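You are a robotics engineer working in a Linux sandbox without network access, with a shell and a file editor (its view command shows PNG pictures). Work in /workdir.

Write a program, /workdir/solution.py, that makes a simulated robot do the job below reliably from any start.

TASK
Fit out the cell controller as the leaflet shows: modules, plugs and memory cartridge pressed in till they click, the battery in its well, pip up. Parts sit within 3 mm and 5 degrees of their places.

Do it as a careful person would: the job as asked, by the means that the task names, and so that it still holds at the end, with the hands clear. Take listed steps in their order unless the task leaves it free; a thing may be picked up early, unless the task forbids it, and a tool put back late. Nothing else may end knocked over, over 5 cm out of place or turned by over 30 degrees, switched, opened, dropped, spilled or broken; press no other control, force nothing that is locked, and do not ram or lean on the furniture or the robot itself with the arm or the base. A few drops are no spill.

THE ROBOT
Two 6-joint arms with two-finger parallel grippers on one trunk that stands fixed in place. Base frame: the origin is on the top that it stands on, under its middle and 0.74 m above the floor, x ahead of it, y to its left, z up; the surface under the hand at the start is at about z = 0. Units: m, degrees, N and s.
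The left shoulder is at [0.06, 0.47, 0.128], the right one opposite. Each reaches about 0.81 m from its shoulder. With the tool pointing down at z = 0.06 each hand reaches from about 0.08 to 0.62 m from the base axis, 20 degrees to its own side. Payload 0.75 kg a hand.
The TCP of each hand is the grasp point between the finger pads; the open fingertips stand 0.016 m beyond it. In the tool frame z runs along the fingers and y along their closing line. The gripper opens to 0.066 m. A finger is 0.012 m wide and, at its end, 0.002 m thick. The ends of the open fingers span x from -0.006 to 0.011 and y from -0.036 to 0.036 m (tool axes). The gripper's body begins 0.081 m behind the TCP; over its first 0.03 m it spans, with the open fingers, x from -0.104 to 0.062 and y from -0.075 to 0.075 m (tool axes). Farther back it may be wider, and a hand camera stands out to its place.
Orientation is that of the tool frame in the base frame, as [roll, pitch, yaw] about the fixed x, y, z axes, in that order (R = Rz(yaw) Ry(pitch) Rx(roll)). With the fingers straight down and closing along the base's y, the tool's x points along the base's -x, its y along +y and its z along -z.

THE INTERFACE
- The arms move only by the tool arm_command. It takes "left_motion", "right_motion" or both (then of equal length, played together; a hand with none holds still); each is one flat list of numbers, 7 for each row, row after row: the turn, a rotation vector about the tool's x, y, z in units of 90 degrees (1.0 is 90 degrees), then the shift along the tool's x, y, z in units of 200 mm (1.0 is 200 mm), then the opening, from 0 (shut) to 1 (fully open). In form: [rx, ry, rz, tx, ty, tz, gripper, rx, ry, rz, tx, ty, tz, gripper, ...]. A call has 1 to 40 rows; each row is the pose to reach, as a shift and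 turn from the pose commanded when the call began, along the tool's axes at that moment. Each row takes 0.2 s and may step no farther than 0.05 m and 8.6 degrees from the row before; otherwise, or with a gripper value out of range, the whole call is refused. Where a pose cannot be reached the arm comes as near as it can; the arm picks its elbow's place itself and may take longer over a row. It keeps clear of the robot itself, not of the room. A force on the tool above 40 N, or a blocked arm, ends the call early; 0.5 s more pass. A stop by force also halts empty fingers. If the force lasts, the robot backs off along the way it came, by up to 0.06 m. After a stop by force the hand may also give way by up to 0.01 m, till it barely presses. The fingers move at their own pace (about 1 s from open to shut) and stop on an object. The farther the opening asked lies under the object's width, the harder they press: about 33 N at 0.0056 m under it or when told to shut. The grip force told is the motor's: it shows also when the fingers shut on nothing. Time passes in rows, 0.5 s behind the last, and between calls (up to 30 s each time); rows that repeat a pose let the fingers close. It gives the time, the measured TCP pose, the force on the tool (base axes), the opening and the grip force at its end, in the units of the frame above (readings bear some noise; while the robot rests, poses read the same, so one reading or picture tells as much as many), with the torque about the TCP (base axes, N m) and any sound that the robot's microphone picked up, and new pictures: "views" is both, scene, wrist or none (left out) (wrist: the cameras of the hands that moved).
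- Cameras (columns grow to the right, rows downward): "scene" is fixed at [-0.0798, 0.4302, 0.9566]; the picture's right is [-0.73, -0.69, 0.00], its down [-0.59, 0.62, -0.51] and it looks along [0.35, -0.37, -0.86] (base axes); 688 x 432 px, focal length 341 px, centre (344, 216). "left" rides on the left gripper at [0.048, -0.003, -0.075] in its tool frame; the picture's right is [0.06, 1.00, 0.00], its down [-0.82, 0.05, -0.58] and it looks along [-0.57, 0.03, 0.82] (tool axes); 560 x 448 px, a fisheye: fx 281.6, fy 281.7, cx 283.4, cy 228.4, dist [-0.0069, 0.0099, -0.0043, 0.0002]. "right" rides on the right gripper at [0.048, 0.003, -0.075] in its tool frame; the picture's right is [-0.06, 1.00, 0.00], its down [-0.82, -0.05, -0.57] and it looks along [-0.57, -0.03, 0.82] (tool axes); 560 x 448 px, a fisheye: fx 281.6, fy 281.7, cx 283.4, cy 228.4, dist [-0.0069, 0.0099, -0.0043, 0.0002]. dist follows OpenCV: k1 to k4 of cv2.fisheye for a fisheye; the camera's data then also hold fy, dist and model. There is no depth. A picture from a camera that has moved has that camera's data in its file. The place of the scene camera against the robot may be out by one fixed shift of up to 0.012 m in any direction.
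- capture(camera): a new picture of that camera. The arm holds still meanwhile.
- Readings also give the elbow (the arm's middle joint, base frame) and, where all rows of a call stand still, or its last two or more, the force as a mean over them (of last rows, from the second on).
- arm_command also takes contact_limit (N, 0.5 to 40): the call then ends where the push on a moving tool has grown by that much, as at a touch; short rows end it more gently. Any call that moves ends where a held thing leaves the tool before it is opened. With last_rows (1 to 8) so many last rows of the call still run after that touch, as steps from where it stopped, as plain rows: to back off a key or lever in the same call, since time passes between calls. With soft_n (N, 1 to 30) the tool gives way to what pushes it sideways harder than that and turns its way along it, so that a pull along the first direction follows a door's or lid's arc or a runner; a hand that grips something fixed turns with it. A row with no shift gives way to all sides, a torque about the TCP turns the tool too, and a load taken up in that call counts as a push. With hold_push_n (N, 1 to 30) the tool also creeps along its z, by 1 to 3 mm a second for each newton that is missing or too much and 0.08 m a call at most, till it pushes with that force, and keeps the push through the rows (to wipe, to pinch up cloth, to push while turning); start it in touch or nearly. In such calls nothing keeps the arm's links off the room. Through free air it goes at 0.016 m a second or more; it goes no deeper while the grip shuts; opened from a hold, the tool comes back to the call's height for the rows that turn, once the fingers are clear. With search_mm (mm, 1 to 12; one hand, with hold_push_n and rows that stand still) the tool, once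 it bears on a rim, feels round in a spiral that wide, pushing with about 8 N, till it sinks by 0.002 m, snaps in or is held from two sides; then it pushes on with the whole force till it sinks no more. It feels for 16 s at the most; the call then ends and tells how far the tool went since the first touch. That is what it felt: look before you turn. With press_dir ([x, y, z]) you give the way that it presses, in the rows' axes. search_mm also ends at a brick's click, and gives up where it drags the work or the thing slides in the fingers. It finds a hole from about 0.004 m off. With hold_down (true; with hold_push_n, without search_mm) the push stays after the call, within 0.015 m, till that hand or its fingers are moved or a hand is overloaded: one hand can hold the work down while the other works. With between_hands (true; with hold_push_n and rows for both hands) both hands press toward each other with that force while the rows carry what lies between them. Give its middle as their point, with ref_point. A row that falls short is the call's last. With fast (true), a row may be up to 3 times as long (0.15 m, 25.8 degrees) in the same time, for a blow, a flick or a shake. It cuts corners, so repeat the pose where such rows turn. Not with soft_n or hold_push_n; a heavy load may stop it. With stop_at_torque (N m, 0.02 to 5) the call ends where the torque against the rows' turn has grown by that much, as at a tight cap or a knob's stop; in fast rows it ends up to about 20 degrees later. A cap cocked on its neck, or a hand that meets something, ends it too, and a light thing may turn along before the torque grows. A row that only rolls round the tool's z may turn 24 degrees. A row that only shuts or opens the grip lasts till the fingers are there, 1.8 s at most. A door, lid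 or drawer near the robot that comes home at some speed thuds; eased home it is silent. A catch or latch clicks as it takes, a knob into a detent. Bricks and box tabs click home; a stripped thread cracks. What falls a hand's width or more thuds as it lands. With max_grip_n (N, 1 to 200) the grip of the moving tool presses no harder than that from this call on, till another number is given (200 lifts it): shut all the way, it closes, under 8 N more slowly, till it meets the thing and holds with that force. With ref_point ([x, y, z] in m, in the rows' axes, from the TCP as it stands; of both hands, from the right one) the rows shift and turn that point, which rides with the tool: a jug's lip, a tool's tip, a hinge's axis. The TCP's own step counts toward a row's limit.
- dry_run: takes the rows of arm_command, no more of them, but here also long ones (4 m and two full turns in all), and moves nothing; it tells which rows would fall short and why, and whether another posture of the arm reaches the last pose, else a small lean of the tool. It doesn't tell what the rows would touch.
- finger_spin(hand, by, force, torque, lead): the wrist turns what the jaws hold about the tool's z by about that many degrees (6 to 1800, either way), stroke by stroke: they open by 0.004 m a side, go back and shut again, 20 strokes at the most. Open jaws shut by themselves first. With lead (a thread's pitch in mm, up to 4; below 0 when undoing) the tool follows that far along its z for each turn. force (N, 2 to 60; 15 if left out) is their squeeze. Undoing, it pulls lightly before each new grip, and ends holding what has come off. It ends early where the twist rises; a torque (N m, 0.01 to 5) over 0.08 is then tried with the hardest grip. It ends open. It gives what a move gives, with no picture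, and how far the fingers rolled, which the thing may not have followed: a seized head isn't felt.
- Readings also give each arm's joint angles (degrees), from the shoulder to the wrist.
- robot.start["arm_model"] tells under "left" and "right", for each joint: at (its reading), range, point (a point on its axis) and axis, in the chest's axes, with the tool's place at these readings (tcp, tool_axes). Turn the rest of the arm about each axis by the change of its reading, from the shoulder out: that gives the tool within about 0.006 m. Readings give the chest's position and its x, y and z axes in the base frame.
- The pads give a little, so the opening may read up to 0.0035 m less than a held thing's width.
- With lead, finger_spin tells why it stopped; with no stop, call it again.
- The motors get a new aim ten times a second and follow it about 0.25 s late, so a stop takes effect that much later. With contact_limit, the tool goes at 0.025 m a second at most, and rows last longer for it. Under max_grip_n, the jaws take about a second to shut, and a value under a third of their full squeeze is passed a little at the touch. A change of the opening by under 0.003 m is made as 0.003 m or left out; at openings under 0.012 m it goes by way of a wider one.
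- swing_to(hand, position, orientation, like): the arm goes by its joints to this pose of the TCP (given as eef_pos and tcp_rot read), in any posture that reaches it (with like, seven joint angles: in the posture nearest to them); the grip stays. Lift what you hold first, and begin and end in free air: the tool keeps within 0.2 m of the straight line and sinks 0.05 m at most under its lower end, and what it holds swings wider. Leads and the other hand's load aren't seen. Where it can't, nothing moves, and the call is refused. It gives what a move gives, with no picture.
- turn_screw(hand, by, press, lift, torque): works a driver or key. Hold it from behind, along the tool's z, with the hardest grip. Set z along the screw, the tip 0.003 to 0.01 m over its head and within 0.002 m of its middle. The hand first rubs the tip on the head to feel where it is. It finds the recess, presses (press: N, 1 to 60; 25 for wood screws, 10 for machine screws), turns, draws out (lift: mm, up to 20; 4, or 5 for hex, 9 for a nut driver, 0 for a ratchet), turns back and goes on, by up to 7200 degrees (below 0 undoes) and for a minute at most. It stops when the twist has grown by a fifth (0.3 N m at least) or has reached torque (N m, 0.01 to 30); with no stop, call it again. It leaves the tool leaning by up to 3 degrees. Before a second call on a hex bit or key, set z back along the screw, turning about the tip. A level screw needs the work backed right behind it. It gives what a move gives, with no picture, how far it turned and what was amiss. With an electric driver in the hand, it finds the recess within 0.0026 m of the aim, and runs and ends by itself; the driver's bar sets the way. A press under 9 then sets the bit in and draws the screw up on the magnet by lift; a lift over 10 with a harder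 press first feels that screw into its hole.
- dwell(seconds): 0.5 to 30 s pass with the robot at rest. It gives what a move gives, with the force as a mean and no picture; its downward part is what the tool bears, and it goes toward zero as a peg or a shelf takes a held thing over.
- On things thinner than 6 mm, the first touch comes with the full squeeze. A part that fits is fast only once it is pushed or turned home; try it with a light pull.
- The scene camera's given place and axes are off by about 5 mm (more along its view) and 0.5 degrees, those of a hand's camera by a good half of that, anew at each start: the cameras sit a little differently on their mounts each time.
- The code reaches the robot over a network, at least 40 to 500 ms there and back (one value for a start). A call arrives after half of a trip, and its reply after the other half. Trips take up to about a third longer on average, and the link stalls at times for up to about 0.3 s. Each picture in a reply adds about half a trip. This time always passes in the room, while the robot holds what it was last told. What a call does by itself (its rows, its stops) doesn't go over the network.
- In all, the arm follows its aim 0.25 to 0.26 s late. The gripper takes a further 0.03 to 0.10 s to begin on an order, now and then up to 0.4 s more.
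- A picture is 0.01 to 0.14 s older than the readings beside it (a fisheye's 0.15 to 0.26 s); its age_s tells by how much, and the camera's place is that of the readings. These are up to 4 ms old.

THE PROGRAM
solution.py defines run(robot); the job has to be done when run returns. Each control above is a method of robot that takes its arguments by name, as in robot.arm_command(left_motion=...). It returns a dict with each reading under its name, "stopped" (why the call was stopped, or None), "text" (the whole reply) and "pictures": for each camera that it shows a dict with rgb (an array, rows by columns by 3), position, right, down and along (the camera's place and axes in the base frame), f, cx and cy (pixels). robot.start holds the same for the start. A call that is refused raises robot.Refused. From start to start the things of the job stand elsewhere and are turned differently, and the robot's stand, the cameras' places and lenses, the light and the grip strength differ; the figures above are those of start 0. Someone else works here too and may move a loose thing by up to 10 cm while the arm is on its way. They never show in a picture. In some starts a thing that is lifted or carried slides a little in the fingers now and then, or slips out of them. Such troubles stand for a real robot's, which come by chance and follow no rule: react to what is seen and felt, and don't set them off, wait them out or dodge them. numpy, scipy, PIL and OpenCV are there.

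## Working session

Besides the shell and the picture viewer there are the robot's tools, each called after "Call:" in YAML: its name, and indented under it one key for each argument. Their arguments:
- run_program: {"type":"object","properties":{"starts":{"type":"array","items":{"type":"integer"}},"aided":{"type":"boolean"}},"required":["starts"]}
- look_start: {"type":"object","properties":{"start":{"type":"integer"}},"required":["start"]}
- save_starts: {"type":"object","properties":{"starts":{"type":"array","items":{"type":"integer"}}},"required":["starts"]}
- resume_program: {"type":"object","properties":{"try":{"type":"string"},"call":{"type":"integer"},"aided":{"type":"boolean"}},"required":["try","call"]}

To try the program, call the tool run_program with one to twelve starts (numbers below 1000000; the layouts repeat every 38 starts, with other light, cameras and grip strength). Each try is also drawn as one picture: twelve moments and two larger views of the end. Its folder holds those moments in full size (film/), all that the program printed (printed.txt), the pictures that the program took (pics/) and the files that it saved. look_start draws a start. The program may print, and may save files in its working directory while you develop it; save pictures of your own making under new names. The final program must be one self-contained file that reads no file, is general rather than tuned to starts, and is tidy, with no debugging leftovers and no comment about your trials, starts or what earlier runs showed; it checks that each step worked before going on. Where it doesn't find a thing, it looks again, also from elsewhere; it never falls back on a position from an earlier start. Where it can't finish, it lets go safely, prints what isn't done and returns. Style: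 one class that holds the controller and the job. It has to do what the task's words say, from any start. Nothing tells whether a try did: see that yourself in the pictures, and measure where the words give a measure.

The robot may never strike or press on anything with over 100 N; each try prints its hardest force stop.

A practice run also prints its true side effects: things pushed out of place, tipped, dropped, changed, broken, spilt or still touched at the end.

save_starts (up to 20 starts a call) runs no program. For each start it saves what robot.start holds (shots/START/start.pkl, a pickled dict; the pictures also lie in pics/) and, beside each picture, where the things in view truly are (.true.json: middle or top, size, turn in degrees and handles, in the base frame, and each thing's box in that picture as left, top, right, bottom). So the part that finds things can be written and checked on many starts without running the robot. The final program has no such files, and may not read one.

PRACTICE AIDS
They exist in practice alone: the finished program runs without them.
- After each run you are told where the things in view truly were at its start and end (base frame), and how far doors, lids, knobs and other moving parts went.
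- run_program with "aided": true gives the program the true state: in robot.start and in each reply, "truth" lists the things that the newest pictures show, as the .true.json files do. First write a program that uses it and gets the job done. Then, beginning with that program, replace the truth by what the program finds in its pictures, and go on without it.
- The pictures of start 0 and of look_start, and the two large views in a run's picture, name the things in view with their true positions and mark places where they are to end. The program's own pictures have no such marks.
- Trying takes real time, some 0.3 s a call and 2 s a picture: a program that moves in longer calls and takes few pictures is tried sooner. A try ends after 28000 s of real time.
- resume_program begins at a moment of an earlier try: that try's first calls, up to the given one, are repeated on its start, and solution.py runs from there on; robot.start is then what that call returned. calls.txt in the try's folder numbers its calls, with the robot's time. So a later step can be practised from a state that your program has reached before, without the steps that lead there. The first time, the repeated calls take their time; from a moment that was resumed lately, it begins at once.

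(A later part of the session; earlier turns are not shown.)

```bash
cd /workdir && cat src/g_work.py dev/trace.py dev/ed.py dev/mkres.py dev/lg.py; ls dev runs
```

```text
    # ---------------------------------------------------------------- taking and setting down

    def sight_part(self, view, name):
        """Corrects the place of a part that the hand hovers over."""
        before = self.where[name]
        self.review(view)
        if self.missing():
            raise Trouble("something has been moved")
        score, T = self.match(view, name, [before], 0.012)[0]
        T, edges = self.fit_lying(view, name, T, 2.5)
        self.note_pose("hover %.2f %.2f" % (score, edges), name, T)  #D
        if edges < 0.45 or score + edges < 0.8:
            self.inspected.discard(name)
            raise Trouble("it does not lie as it did")
        if "module" in name and T[2, 2] > 0.9:
            self.note("lettering %.2f" % self.lettering(view, T))  #D
            if name in self.tumbled and self.lettering(view, T) < -0.5:
                self.where[name] = T @ pose(axes=turn(Z, 180))
                raise Trouble("it faces the other way")
        self.where[name] = T

    def pick(self, hand, name, tool):
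        """Takes a part, after a last look at it from above the grip."""
        grip = inv(tool) @ self.where[name]
        width, span = self.gap(name, grip), self.span(name, grip)
        self.widen(hand, span)
        self.travel(hand, self.hover(name, self.where[name], tool), views="wrist")
        for _ in range(3):
            self.sight_part(self.picture(hand), name)
            tool = self.where[name] @ inv(grip)
            above = self.hover(name, self.where[name], tool)
            if np.linalg.norm(to_twist(inv(self.tool(hand)) @ above) / TWIST_UNIT) < 4:
                break
            self.require(self.slide(hand, above, views="wrist"))
        lower = pose(-0.008 * Z) @ above
        self.follow(hand, self.line(hand, self.tool(hand), lower, 3) + self.line(hand, lower, tool)[1:], 0.35)
        self.note("down", to_twist(inv(tool) @ self.tool(hand)) / TWIST_UNIT)  #D
        there = np.linalg.norm((self.tool(hand) - tool)[:3, 3]) < 0.004
        if there:
            self.set_fingers(hand, 0)
            self.note("shut", self.reply[hand + "_grip_width"], width)  #D
        if not there or abs(self.reply[hand + "_grip_width"] - width + 0.001) > 0.0035:
            self.set_fingers(hand, span)
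            self.slide(hand, above)
            self.inspected.discard(name)
            raise Trouble("the grip has missed")
        self.load, self.origin = name, self.where.pop(name)
        self.first_grip = self.grip = self.squared(name, inv(self.tool(hand)) @ self.origin)
        self.require(self.slide(hand, pose(0.03 * Z) @ tool, views="wrist"))
        self.measure_grip(hand)

    def holding(self, hand):
        return self.reply[hand + "_grip_width"] > self.gap(self.load, self.grip) - 0.006

    def measure_grip(self, hand):
        """Checks that the part is still held, and sees how it sits in the fingers; gives the picture."""
        view = self.picture(hand)
        if not self.holding(hand):
            raise Trouble("it has slipped out")
        whole, lens, tip = dict(view, open=self.unhidden(view, False)), self.lens(hand), pose(0.012 * Z)
        down = -self.tool(hand)[2, :3] * (1, 0, 1)

        def fitted(grip, sigmas):
            seen, _, score = self.fit(whole, inv(lens) @ grip, lambda eye: self.part_edges(self.load, eye), [],
                                      spread(sigmas, inv(grip) @ tip), 30)
            return score, lens @ seen

        score, self.grip = fitted(self.first_grip, [1.2, 0.6, 1.2, 0.4, 1, 0.4])
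        slid = [fitted(pose(shift * down) @ tip @ pose(axes=turn(Y, angle)) @ inv(tip) @ self.first_grip, [2, 0.6, 2, 0.5, 4, 0.5])
                for shift in np.arange(0, 0.021, 0.005) for angle in (-12, 0, 12)]
        merit, grip = max(((s - 0.07 - 0.46 * abs(to_twist(g @ inv(self.first_grip))[4]), g) for s, g in slid), key=lambda f: f[0])
        if merit > score:
            self.first_grip = self.grip = grip
        self.note_grip(hand, score, merit)  #D
        return view

    def set_down(self, hand, goal):
        """Stands the held part on the table."""
        name = self.load
        self.travel(hand, pose(0.025 * Z) @ goal @ inv(self.grip), views="wrist")
        self.measure_grip(hand)
        tool = pose(-0.0015 * Z) @ goal @ inv(self.grip)
        self.slide(hand, tool, 0.25)
        self.note("set", to_twist(inv(tool) @ self.tool(hand)) / TWIST_UNIT, self.reply[hand + "_force"])  #D
        if not self.holding(hand):
            raise Trouble("it has slipped out")
        if self.tool(hand)[2, 3] > tool[2, 3] + 0.008:
            raise Trouble("something is in the way")
        self.release(hand, pose((self.tool(hand) @ self.grip)[:3, 3] * (1, 1, 0) + goal[2, 3] * Z, goal[:3, :3]), 0.014)
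        self.require(self.slide(hand, self.hover(name, goal, tool)))

    def release(self, hand, T, play):
        self.set_fingers(hand, self.gap(self.load, self.grip) + play)
        self.where[self.load], self.load = T, None

    def recover(self):
        """Leaves the working hand empty: a part that it still holds goes back where it came from."""
        hand = self.working
        self.take(self.robot.dwell(seconds=1))
        if self.load and self.holding(hand):
            if self.tool(hand)[2, 3] < 0.12:
                self.slide(hand, pose(0.03 * Z) @ self.tool(hand))
            self.inspected.discard(self.load)
            self.set_down(hand, self.origin)
        elif self.load:
            self.tumbled.add(self.load)
            self.lose(self.load, self.tool(hand)[:3, 3])
            self.load = None
            self.slide(hand, pose(0.04 * Z) @ self.tool(hand))

    # ---------------------------------------------------------------- fitting

    def fit_assembly(self, view, start, sigmas, names, rack=True):
        """Fits the named parts in their seats, with or without the rack, to the picture; gives what fit gives."""
        rack_edges, boxes = self.rack_model()
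        solids = [(pose(), boxes)] + [(self.seat_of(name), np.array([(-HALF[name], HALF[name])])) for name in {*self.fitted, *names}]
        if self.load:
            solids.append((inv(self.lens(view["hand"]) @ start) @ self.grip, np.array([(-HALF[self.load] - MM, HALF[self.load] + MM)])))

        def edges(eye):
            own = [moved_edges(self.seat_of(name), self.part_edges(name, apply(inv(self.seat_of(name)), eye))) for name in names]
            return np.vstack(own + [rack_edges] * rack)

        return self.fit(view, start, edges, solids, spread(sigmas, pose(apply(inv(start), 0.1 * Z))))

    def sight_seat(self, view, name):
        """The rack's pose as this picture shows it at the seat of that part."""
        camera = self.camera(view)
        seen, _, score = self.fit_assembly(view, inv(camera) @ self.rack, [1.5, 1.5, 1.2, 0.4, 0.4, 0.4], self.fitted)
        self.note("seat %.2f" % score, to_twist(inv(self.rack @ self.seat_of(name)) @ camera @ seen @ self.seat_of(name)) / TWIST_UNIT)  #D
        if "module" not in name:
            seen = self.fit_assembly(view, seen, [0.6, 0.6, 0.2, 0.1, 0.1, 0.5], [SEATS[name][0] + " module"], False)[0]
        return camera @ seen

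    def line_up(self, hand, goal, height):
        """Brings the held part to that height over its goal by sight; gives the aim that took it there, and the goal as seen."""
        name, aim = self.load, None
        for count in range(8):
            view = self.measure_grip(hand)
            seen = self.sight_seat(view, name) @ inv(self.rack) @ goal
            above = pose(height * Z) @ seen @ inv(self.grip)
            q = self.joints_for(hand, above)
            miss = apply(self.tool(hand) @ self.grip, -HALF[name] * Z) - apply(above @ self.grip, -HALF[name] * Z)
            self.note("miss", miss / MM, (q - self.joints(hand)))  #D
            if aim is not None and np.hypot(*miss[:2]) < (0.2 + 0.08 * count) * MM and abs(q - self.joints(hand)).max() < 1:
                break
            if aim is None or np.linalg.norm(miss) > 0.004:
                aim, way = q, np.where(self.joints_for(hand, pose(-0.01 * Z) @ above) > q, 1.0, -1.0)
                over = pose(max(miss[2], 0.004) * Z) @ above
                self.require(self.follow(hand, self.line(hand, self.tool(hand), over, 3) + self.line(hand, over, pose(0.003 * Z) @ above)[1:], 0.4))
            else:
                aim = aim + (1 if count < 3 else 0.7) * (q - self.joints(hand))
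            self.settle(hand, aim, way, views="wrist")
        return aim, seen

    def lower(self, hand, aim, start, depths, force=0):
        """Goes straight down from the joint angles start, which that aim led to, and adds a push."""
        tool = self.tool(hand, start)
        path = [aim - start + self.joints_for(hand, pose(-depth * Z) @ tool) for depth in depths]
        return self.send(hand, [self.order_for(hand, q, self.way[hand], -force * Z) for q in path + path[-1:]])

    def push_home(self, hand, aim, start, depth):
        """Pushes harder and harder till the part snaps in, then eases off; tells whether it did."""
        for force in range(0, 53, 4):
            last = self.snapped
            if not self.lower(hand, aim, start, [depth], force) or last:
                break
            self.note("push", force, "%.1f" % ((self.tool(hand)[2, 3] - self.tool(hand, start)[2, 3] + depth) / MM), self.reply[hand + "_force"], self.snapped)  #D
        self.resume_control(hand)
        self.send(hand, [self.order_for(hand, self.joints(hand), 0, -3 * Z)] * 2)
        return self.snapped

    def insert(self, hand, goal):
        """Puts the held part into its seat and lets go."""
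        name = self.load
        entry = (RACK_TOP if "module" in name else MODULE_TOP) * MM + HALF[name][2] - goal[2, 3]
        height = entry + 0.005
        self.travel(hand, pose((0.066 if "module" in name else height + 0.015) * Z) @ goal @ inv(self.grip), views="wrist")
        for count in range(5):
            aim, seen = self.line_up(hand, goal, height)
            start = self.joints(hand)
            depth = (self.tool(hand) @ self.grip - seen)[2, 3]
            self.snapped = False
            self.lower(hand, aim, start, np.linspace(0, depth - entry + 0.006, 10))
            sunk = entry - (self.tool(hand) @ self.grip - seen)[2, 3]
            self.note("sunk %.1f" % (sunk / MM), self.reply[hand + "_force"]); self.note_true(hand)  #D
            if (sunk > 0.002 or count > 1) and hand not in self.adrift:
                if "battery" in name:
                    self.lower(hand, aim, start, np.linspace(depth - entry + 0.006, depth + 0.002, 6))
                else:
                    self.push_home(hand, aim, start, depth)
                self.measure_grip(hand)
                self.note("after", apply(inv(seen), (self.tool(hand) @ self.grip)[:3, 3]) / MM)  #D
                if self.snapped or (self.tool(hand) @ self.grip - seen)[2, 3] < entry - 0.003:
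                    self.release(hand, goal, 0.007)
                    self.require(self.slide(hand, pose(0.04 * Z) @ self.tool(hand), views="wrist"))
                    return
            self.require(self.slide(hand, pose((height + 0.003) * Z) @ seen @ inv(self.grip), 0.3, views="wrist"))
        raise Trouble("it does not go in")

    def press(self, hand, name):
        """Presses a part that stands in its seat home with the shut fingertips."""
        self.set_fingers(hand, 0)
        spot = apply(self.sight_seat(self.picture(hand), name) @ self.seat_of(name), HALF[name] * Z + 0.016 * Y * ("module" in name))
        axes = levelled(self.tool(hand)[:3, :3])
        tool = pose(spot - axes @ (0.002, 0, 0.0165), axes)
        self.require(self.slide(hand, pose(0.02 * Z) @ tool))
        self.require(self.slide(hand, pose(0.01 * Z) @ tool, 0.2))
        start = self.joints(hand)
        self.lower(hand, start, start, np.linspace(0, 0.01, 6))
        self.push_home(hand, start, start, 0.01)
        self.require(self.slide(hand, pose(0.03 * Z) @ tool))

    def sits(self, hand, name):
        """Whether the part is seen in its seat."""
        view = self.picture(hand)
        start = inv(self.camera(view)) @ self.sight_seat(view, name)
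        seen, _, score = self.fit_assembly(view, start, [1.5, 1.5, 1.5, 0.3, 0.3, 1], [name], False)
        miss = (seen @ self.seat_of(name) - start @ self.seat_of(name))[:3, 3]
        self.note("sits %.2f" % score, inv(start)[:3, :3] @ miss / MM, "match %.2f" % self.match(view, name, [self.camera(view) @ start @ self.seat_of(name)], 0.002)[0][0])  #D
        return score > 0.3 and np.linalg.norm(miss) < 0.003

    # ---------------------------------------------------------------- the job

    def install(self, name):
        """Brings one part into its seat, by way of as many grips as it takes."""
        troubles = 0
        for _ in range(30):
            try:
                if self.load:
                    self.recover()
                if self.missing():
                    self.survey()
                if name not in self.inspected:
                    self.inspect(name)
                    continue
                hand, tool, goal, fitting = self.plan(name)
                self.note("PLAN", name, hand, "tilt %.0f" % np.degrees(np.arcsin(tool[2, 0])), self.where[name][:2, 3], goal[:3, 3], round(goal[2, 2]), fitting)  #D
                self.pick(hand, name, tool)
                if not fitting:
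                    self.set_down(hand, goal)
                    continue
                self.insert(hand, goal)
                if not self.snapped and "battery" not in name:
                    self.press(hand, name)
                self.sits(hand, name)  #D
                if self.snapped or ("battery" in name and self.sits(hand, name)):
                    self.fitted.append(name)
                    self.note_pose("DONE", name, goal)  #D
                    return
                raise Trouble("it has not gone home")
            except Trouble as trouble:
                self.note("TROUBLE", name, trouble)  #D
                troubles += 1
                if troubles > 8:
                    raise
        raise Trouble("it cannot be brought to its seat")

    def finish(self):
        """Lets go safely and takes the hands clear."""
        for _ in range(3):
            try:
                self.recover()
                self.park()
                return
            except (Trouble, self.robot.Refused):
                continue

    def work(self):
        try:
            self.find_workplace()
            for hand in sorted(HANDS, key=lambda h: h != self.working):
                self.calibrate_arm(hand)
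            for name in PARTS:
                self.install(name)
        except (Trouble, self.robot.Refused) as trouble:
            print(f"Stopped, since {trouble}.")
        self.finish()
        left = [name for name in PARTS if name not in self.fitted]
        print("Not fitted: " + ", ".join(left) if left else "All parts are fitted.")


def run(robot):
    Fitter(robot).work()


import pickle, time, sys, traceback, re
np.set_printoptions(precision=2, suppress=True, linewidth=200)
LOG = open('log.txt', 'w')
class Spy:
    def __init__(s, robot):
        s.r = robot; s.start = robot.start; s.Refused = robot.Refused; s.log = []; s.n = 0; s.t = 0
        s.TR = {t['name']: t for t in robot.start.get('truth') or []}; s.fresh = set()
    def __getattr__(s, name):
        def f(**kw):
            s.n += 1
            r = getattr(s.r, name)(**kw)
            s.log.append((name, kw, {k: v for k, v in r.items() if k != 'pictures'}))
            s.t = r.get('t', s.t)
            if r.get('pictures'):
                s.TR.update({t['name']: t for t in r.get('truth') or []}); s.fresh = {t['name'] for t in r.get('truth') or []}
            x = [l for l in r['text'].split('\n') if not re.match(r'(t:|left_|right_|chest|left joints|right joints|truth)', l)]
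            if name != 'dry_run' and (r.get('stopped') or any('heard' in l or 'reach' in l for l in x)):
                print(s.n, '   !!', name, ' | '.join(x)[:260], file=LOG, flush=True)
            return r
        return f
class Traced(Fitter):
    views = []
    def note(s, *a):
        print(s.robot.n, *[round(float(x), 4) if isinstance(x, (float, np.floating)) else np.array2string(x, precision=3 if abs(x).max() < 1 and len(x) < 4 else 2) if isinstance(x, np.ndarray) else x for x in a], file=LOG, flush=True)
    def err(s, name, T):
        t = s.robot.TR.get(name)
        if t is None or T is None: return ''
        return 'err %s%s tilt %.0f/%s' % (np.round((T[:3, 3] - t['centre']) / MM, 1), '' if name in s.robot.fresh else '?', np.degrees(np.arccos(np.clip(T[2, 2], -1, 1))), t['tilt'])
    def note_pose(s, tag, name, T):
        s.note(tag, name, s.err(name, T), 't=%.0f' % s.robot.t if tag == 'DONE' else '')
    def note_grip(s, hand, score, merit):
        s.note('grip %.2f %.2f%s' % (score, merit, ' SLID' if merit > score else ''), np.round(s.grip[:3, 3] / MM, 1), s.err(s.load, s.tool(hand) @ s.grip))
    def note_true(s, hand):
        pass
    def picture(s, hand):
        v = Fitter.picture(s, hand)
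        s.views.append(dict({k: x for k, x in v.items() if k not in ('smooth', 'open', 'rgb')}, jpg=cv2.imencode('.png', v['rgb'])[1] if KEEP else None, tag=sys._getframe(1).f_code.co_name, n=s.robot.n, truth=dict(s.robot.TR), load=s.load, grip=s.grip, first_grip=s.first_grip, where=dict(s.where), fitted=list(s.fitted), errors={h: e.copy() for h, e in s.errors.items()}, rack=s.rack, leaflet=s.leaflet, table=dict(s.table_colour), tumbled=set(s.tumbled)))
        return v
    def dump(s):
        pickle.dump(dict(views=s.views, errors=s.errors, rack=s.rack, mount=s.mount, log=s.robot.log, TR=s.robot.TR, start=s.robot.start, cov=s.covariance), open('data.pkl', 'wb'))
KEEP = True
def run(robot):
    s = Traced(Spy(robot))
    try:
        s.work()
    except Exception:
        s.note(traceback.format_exc()); print('exception')
    finally:
        s.note('END t=%.0f cpu=%.0f' % (s.robot.t, time.process_time())); s.dump()
def sub(f,a,b,n=1):
    f='/workdir/src/'+f if '/' not in f else f
    t=open(f).read(); assert t.count(a)>=1,(f,a); assert n==0 or t.count(a)==n,(f,a,t.count(a)); open(f,'w').write(t.replace(a,b))
def between(f,a,b,new):
    f='/workdir/src/'+f if '/' not in f else f
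    t=open(f).read(); assert t.count(a)==1,(f,a); i=t.index(a); j=t.index(b,i+1) if b else len(t); open(f,'w').write(t[:i]+new+t[j:])
# usage: mkres.py run call body.py -> traced solution that resumes with the logged state
import sys, pickle, base64, subprocess, zlib
D=pickle.load(open('runs/'+sys.argv[1]+'/data.pkl','rb')); n=int(sys.argv[2])
v=[v for v in D['views'] if v['n']<=n][-1]
start=dict(D['start']); start['pictures']={k:{a:(b if a!='rgb' else b[:,:,:1]*0) for a,b in p.items()} for k,p in start['pictures'].items()}
S=dict(start=start,cov=D['cov'],v={k:x for k,x in v.items() if k!='jpg'})
open('tmp/res.py','w').write('''
import base64, zlib
STATE = pickle.loads(zlib.decompress(base64.b64decode(%r)))
def resumed(robot):
    spy = Spy(robot); now = robot.start; spy.start = STATE['start']; v = STATE['v']; spy.n = %d; spy.TR = dict(v['truth'])
    s = Traced(spy); s.take(now); s.covariance = STATE['cov']
    s.errors, s.rack, s.leaflet, s.where, s.fitted, s.load, s.grip, s.first_grip, s.table_colour, s.tumbled, s.working = [v[k] for k in 'errors rack leaflet where fitted load grip first_grip table tumbled hand'.split()]
    s.opening = {h: 0.0 if s.load and h == s.working else min(1.0, now[h + '_grip_width'] / 0.066) for h in HANDS}
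    s.origin = s.load and s.resting(s.load, apply(s.rack, np.array([0, -0.1, 0])), 'upright', 0)
    return s
def run(robot):
    s = resumed(robot)
    try: body(s)
    except Exception: s.note(traceback.format_exc()); print('exception')
    finally: s.note('END t=%%.0f cpu=%%.0f' %% (s.robot.t, time.process_time())); s.dump()
'''%(base64.b64encode(zlib.compress(pickle.dumps(S))),n))
subprocess.run(['dev/build.sh','tmp/res.py',sys.argv[3]])
import pickle,sys,re
D=pickle.load(open(sys.argv[1]+'/data.pkl','rb'))
a,b=(int(sys.argv[2]),int(sys.argv[3])) if len(sys.argv)>2 else (0,9999)
for i,(n,kw,r) in enumerate(D['log']):
    if not a<=i+1<=b: continue
    x=[l for l in r['text'].split('\n') if not re.match(r'(t:|left_|right_|chest|left joints|right joints|truth)',l)]
    h='left' if 'left_motion' in kw or kw.get('hand')=='left' else 'right'
    if x or len(sys.argv)>2: print(i+1,n,h,len(kw.get(h+'_motion',[]))//7,r.get('t'),r.get(h+'_eef_pos'),r.get(h+'_force'),r.get(h+'_grip_width'),r.get(h+'_joint angles') if len(sys.argv)>4 else '',r['stopped'],' | '.join(x)[:400])
dev:
b1.py
base0.py
build.sh
cal1.py
cal2.py
cal3.py
cal4.py
col1.py
devbase.py
e1.py
e2.py
e3.py
e4.py
e5.py
e5run.py
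e6.py
e6run.py
e7.py
e7run.py
e8run.py
e9run.py
ed.py
fit0.py
fit1.py
fr1.py
fr2.py
lg.py
mkres.py
mont.py
off.py
p1.py
p2.py
p3.py
p4.py
p5.py
q1.py
q2.py
q3.py
q4.py
q5.py
q6.py
r1.py
r10.py
r2.py
r3.py
r4.py
r5.py
r6.py
r7.py
r8.py
r9.py
rackba.py
rackba2.py
racks.py
s1.py
sim.py
sim2.py
t1.py
t10.py
t11run.py
t12run.py
t13.py
t14.py
t15.py
t16.py
t17.py
t2.py
t3run.py
t4.py
t5.py
t6.py
t7run.py
t8.py
t9.py
trace.py
u1.py
u2.py
u3.py
v1run.py
vis0.py
w1.py
x1.py
x2.py
x3.py
x4.py
x5.py
x6.py
x7.py

runs:
002_start1
004_start0
005_start0
006_start1
006_start2
006_start3
007_start0
007_start1
007_start2
007_start3
007_start4
007_start8
008_start1
009_start0
009_start11
009_start17
009_start2
009_start22
009_start24
009_start3
009_start35
009_start5
009_start8
010_start3
010_start8
011_start0
011_start1
012_start0
013_start1
013_start3
013_start8
014_start1
014_start8
015_start1
015_start35
015_start5
015_start8
016_start1
016_start8
017_start1
018_start1
019_start1
020_start1
021_start41
021_start42
021_start50
021_start54
021_start59
021_start70
021_start73
021_start91
```

View /workdir/start0/pics/000_scene.png

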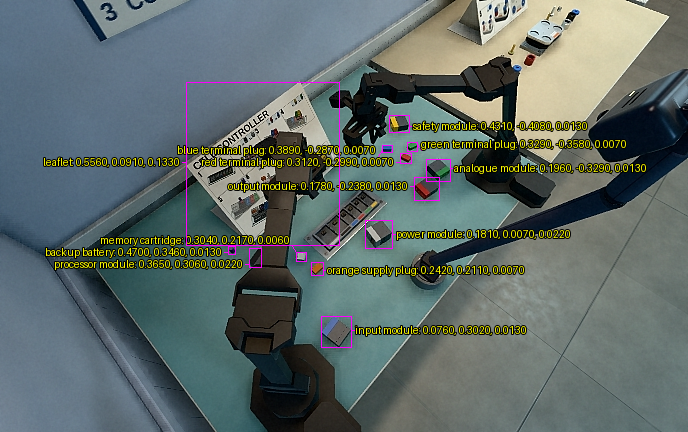

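```bash
cd /workdir && cat dev/off.py dev/t13.py dev/t14.py dev/t15.py | head -120; ls runs/015_start1 | head; du -sh runs; df -h . | tail -1
```

```text
import sys, pickle, time, glob, json
SRC=sorted(glob.glob('/workdir/src/*.py'))
exec(''.join(open(f).read() for f in SRC))
np.set_printoptions(precision=3, suppress=True, linewidth=200)
class FakeRobot:
    def __init__(s,start): s.start=start
def load(run):
    D=pickle.load(open(run+'/data.pkl','rb'))
    s=Fitter(FakeRobot(D['start'])); s.errors=D['errors']; s.rack=D['rack']; s.D=D
    return s,D['views']
def save(name,rgb): cv2.imwrite(name,np.ascontiguousarray(np.clip(rgb,0,255).astype(np.uint8)[...,::-1]))
def grid(im,xs,ys,step,label=2):
    im=np.ascontiguousarray(np.clip(im,0,255).astype(np.uint8))
    for k in range(int(np.ceil(min(xs)/step)),int(max(xs)/step)+1):
        c=int(np.argmin(abs(xs-k*step))); im[::3,c]=(255,255,0) if k else (255,0,0)
        if k%label==0: cv2.putText(im,'%d'%round(k*step*1000),(c-8,10),0,.33,(255,255,255))
    for k in range(int(np.ceil(min(ys)/step)),int(max(ys)/step)+1):
        c=int(np.argmin(abs(ys-k*step))); im[c,::3]=(255,255,0) if k else (255,0,0)
        if k%label==0: cv2.putText(im,'%d'%round(k*step*1000),(0,c+3),0,.33,(255,255,255))
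    return im
def ready(s,v):
    v=dict(v); v['smooth']=cv2.GaussianBlur(v['rgb'].astype(np.float32),(0,0),0.7); v['open']=s.unhidden(v); return v
_load=load
def load(run):
    s,V=_load(run)
    if 'cov' in s.D: s.covariance=s.D['cov']
    return s,V
PAL={'table':(0,110,110),'grey':(170,170,170),'blue':(40,90,255),'red':(255,30,30),'green':(40,220,40),'yellow':(255,255,0),'purple':(190,60,255),'orange':(255,150,0)}
def classim(s,v):
    m=s.colours(v); return sum(m[k][...,None]*np.array(PAL[k]) for k in m)
def crop(s,v,n,T,size=150,rgb=None,edges=None):
    M=inv(s.camera(v))@T; c=s.project(v,M[:3,3]); r=1.15*np.linalg.norm(HALF[n])*v['f']/np.linalg.norm(M[:3,3])+3
    S=size/(2*r); A=np.array([[S,0,size/2-S*c[0]],[0,S,size/2-S*c[1]]])
    im=cv2.warpAffine(v['rgb'] if rgb is None else rgb,A,(size,size),flags=cv2.INTER_CUBIC)
    E=s.part_edges(n,inv(M)[:3,3]) if edges is None else edges
    for u,e in zip(s.project(v,apply(M,E[:,:3]))*S+A[:,2],E):
        cv2.circle(im,np.int32(u*16),10,(255,255,255) if e[2]>0 else (255,0,255),-1,cv2.LINE_AA,4)
    return np.ascontiguousarray(im[::-1,::-1])
def sheet(ims,cols,name='tmp/m.png'):
    ims=list(ims)+[ims[0]*0]*(-len(ims)%cols); save(name,np.vstack([np.hstack(ims[i:i+cols]) for i in range(0,len(ims),cols)]))
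def restore(s,v):
    v=dict(v); v['rgb']=cv2.imdecode(v['jpg'],1)
    s.errors=v['errors']; s.rack=v['rack']; s.leaflet=v['leaflet']; s.where=dict(v['where']); s.fitted=list(v['fitted']); s.load=v['load']; s.grip=v['grip']; s.first_grip=v['first_grip']; s.table_colour=dict(v['table']); s.tumbled=set(v['tumbled'])
    h=v['hand']; s.reading[h]=v['reading']; s.lash[h]=np.zeros(6); s.working=h
    s.reply=dict(s.reply); s.reply[h+'_grip_width']=v['width']
    v=ready(s,v); s.picture=lambda hand: v
    return v
def at(V,n): return [v for v in V if v['n']<=n][-1]
Fitter.note=lambda s,*a: print(*a) if getattr(s,'loud',0) else None
Fitter.note_pose=lambda s,tag,n,T: s.note(tag,n,None if T is None else T[:3,3])
Fitter.note_grip=lambda s,h,a,b: setattr(s,'gs',(a,b))
exec(open('dev/off.py').read())
def show(s,v,name,size=440,r=0.045):
    h=v['hand']; s.measure_grip(h); seat=s.sight_seat(v,name); cam=s.camera(v)
    M=inv(cam)@seat@s.seat_of(name); c=s.project(v,M[:3,3]); R=r*v['f']/np.linalg.norm(M[:3,3])
    S=size/(2*R); A=np.array([[S,0,size/2-S*c[0]],[0,S,size/2-S*c[1]]])
    g=np.clip(255*(v['rgb']/255.)**0.6,0,255).astype(np.uint8)
    im=cv2.warpAffine(g,A,(size,size),flags=cv2.INTER_CUBIC)
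    def dots(M,E,col):
        for u in s.project(v,apply(M,E[:,:3]))*S+A[:,2]: cv2.circle(im,np.int32(u*16),14,col,-1,cv2.LINE_AA,4)
    G=inv(s.lens(h))@s.grip; dots(G,s.part_edges(name,inv(G)[:3,3]),(255,0,255))
    if 'module' not in name:
        m=SEATS[name][0]+' module'; G=inv(cam)@seat@s.seat_of(m); dots(G,s.part_edges(m,inv(G)[:3,3]),(255,255,0))
    return np.ascontiguousarray(im[::-1,::-1])
if __name__=='__main__':
    ims=[]
    for r,ns in (('015_start5',(396,404,649,665)),('015_start1',(347,351))):
        s,V=load('runs/'+r); s.loud=1
        for n in ns:
            v=restore(s,at(V,n)); ims.append(show(s,v,s.load))
    sheet(ims,3)
exec(open('dev/off.py').read())
def showg(s,v,grips,size=264):
    h=v['hand']; name=s.load; M=inv(s.lens(h))@grips[0]; c=s.project(v,M[:3,3]); R=1.3*np.linalg.norm(HALF[name])*v['f']/np.linalg.norm(M[:3,3])+8
    S=size/(2*R); A=np.array([[S,0,size/2-S*c[0]],[0,S,size/2-S*c[1]]])
    g=np.clip(255*(v['rgb']/255.)**0.7,0,255).astype(np.uint8)
    im=cv2.warpAffine(g,A,(size,size),flags=cv2.INTER_CUBIC)
    for grip,col in zip(grips,((255,255,0),(255,0,255))):
        G=inv(s.lens(h))@grip
        for u in s.project(v,apply(G,s.part_edges(name,inv(G)[:3,3])[:,:3]))*S+A[:,2]: cv2.circle(im,np.int32(u*16),12,col,-1,cv2.LINE_AA,4)
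    return np.ascontiguousarray(im[::-1,::-1])
if __name__=='__main__':
    ims=[]
    for r,ns in (('015_start5',(194,223,242,298,395,428,450,462,472,481,521,583)),('015_start8',(383,458)),('020_start1',(378,))):
        s,V=load('runs/'+r)
        for n in ns:
            v=restore(s,at(V,n)); g0=s.first_grip; s.measure_grip(v['hand']); ims.append(showg(s,v,[g0,s.grip])); cv2.putText(ims[-1],'%d %.2f %.2f'%(n,*s.gs),(3,14),0,.5,(255,255,255))
    sheet(ims,5)
exec(open('dev/off.py').read())
old=Fitter.edge_candidates
def new(self, view, pixels, normals, steps, reach):
    offsets = np.arange(-reach - 1.5, reach + 1.51, 0.5)
    profile = 0
    for side in (-1.5, 0, 1.5):
        at = pixels[:, None] + offsets[:, None] * normals[:, None] + side * normals[:, None, ::-1] * (1, -1)
        profile = profile + cv2.remap(view["smooth"], *np.float32(np.moveaxis(at, -1, 0)), cv2.INTER_CUBIC) / 3
    level = np.maximum(profile, 0) + 12
    if MODE==1: level = level.mean(1, keepdims=True)
    else: level = cv2.GaussianBlur(level, (0, 1), sigmaX=MODE, borderType=cv2.BORDER_REPLICATE)[:, 1:-1]
    slope = (profile[:, 2:] - profile[:, :-2]) / level
    slope = np.where(steps.any(1)[:, None], (slope * steps[:, None]).sum(-1), np.linalg.norm(slope, axis=-1))
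    before, peak, after = slope[:, :-2], slope[:, 1:-1], slope[:, 2:]
    offsets = offsets[2:-2] + 0.25 * (before - after) / np.minimum(before - 2 * peak + after, -1e-9)
    strength = np.where((peak >= before) & (peak > after) & (peak > 0), peak, 0)
    best = np.argsort(-strength, 1)[:, :4]
    strength = np.take_along_axis(strength, best, 1)
    quality = strength ** 2 / (strength ** 2 + 0.03 ** 2) * (0.5 + 0.5 * strength / (strength[:, :1] + 1e-9))
    return np.take_along_axis(offsets, best, 1), quality
if __name__=='__main__':
  for r in ('015_start5','015_start1','015_start8'):
    s,V=load('runs/'+r); R={}; lastn=-9
    for v in V:
        if v['tag']!='measure_grip': continue
        first=v['n']>lastn+3 or v['load']!=lastl; lastn=v['n']; lastl=v['load']
        if not first or abs(v['grip']-v['first_grip']).max()>0: continue
        v=restore(s,v); h=v['hand']; whole=dict(v,open=s.unhidden(v,False)); lens=s.lens(h); row=[]
        for f,MODE in ((old,0),(new,1),(new,10)):
            Fitter.edge_candidates=f; T=inv(lens)@s.first_grip
            for k in range(2): T,_,sc=s.fit(whole,T,lambda eye:s.part_edges(s.load,eye),[],spread([3,1,3,.4,1,.4],inv(s.first_grip)@pose(.012*Z)),30)
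            row+=[(np.linalg.norm(T[:3,3])-np.linalg.norm((inv(lens)@s.first_grip)[:3,3]))*1000,sc]
calls.txt
data.pkl
film
film.png
log.txt
pics
printed.txt
solution.py
2.7G	runs
/dev/vda        252G  4.3G   77G   6% /
```

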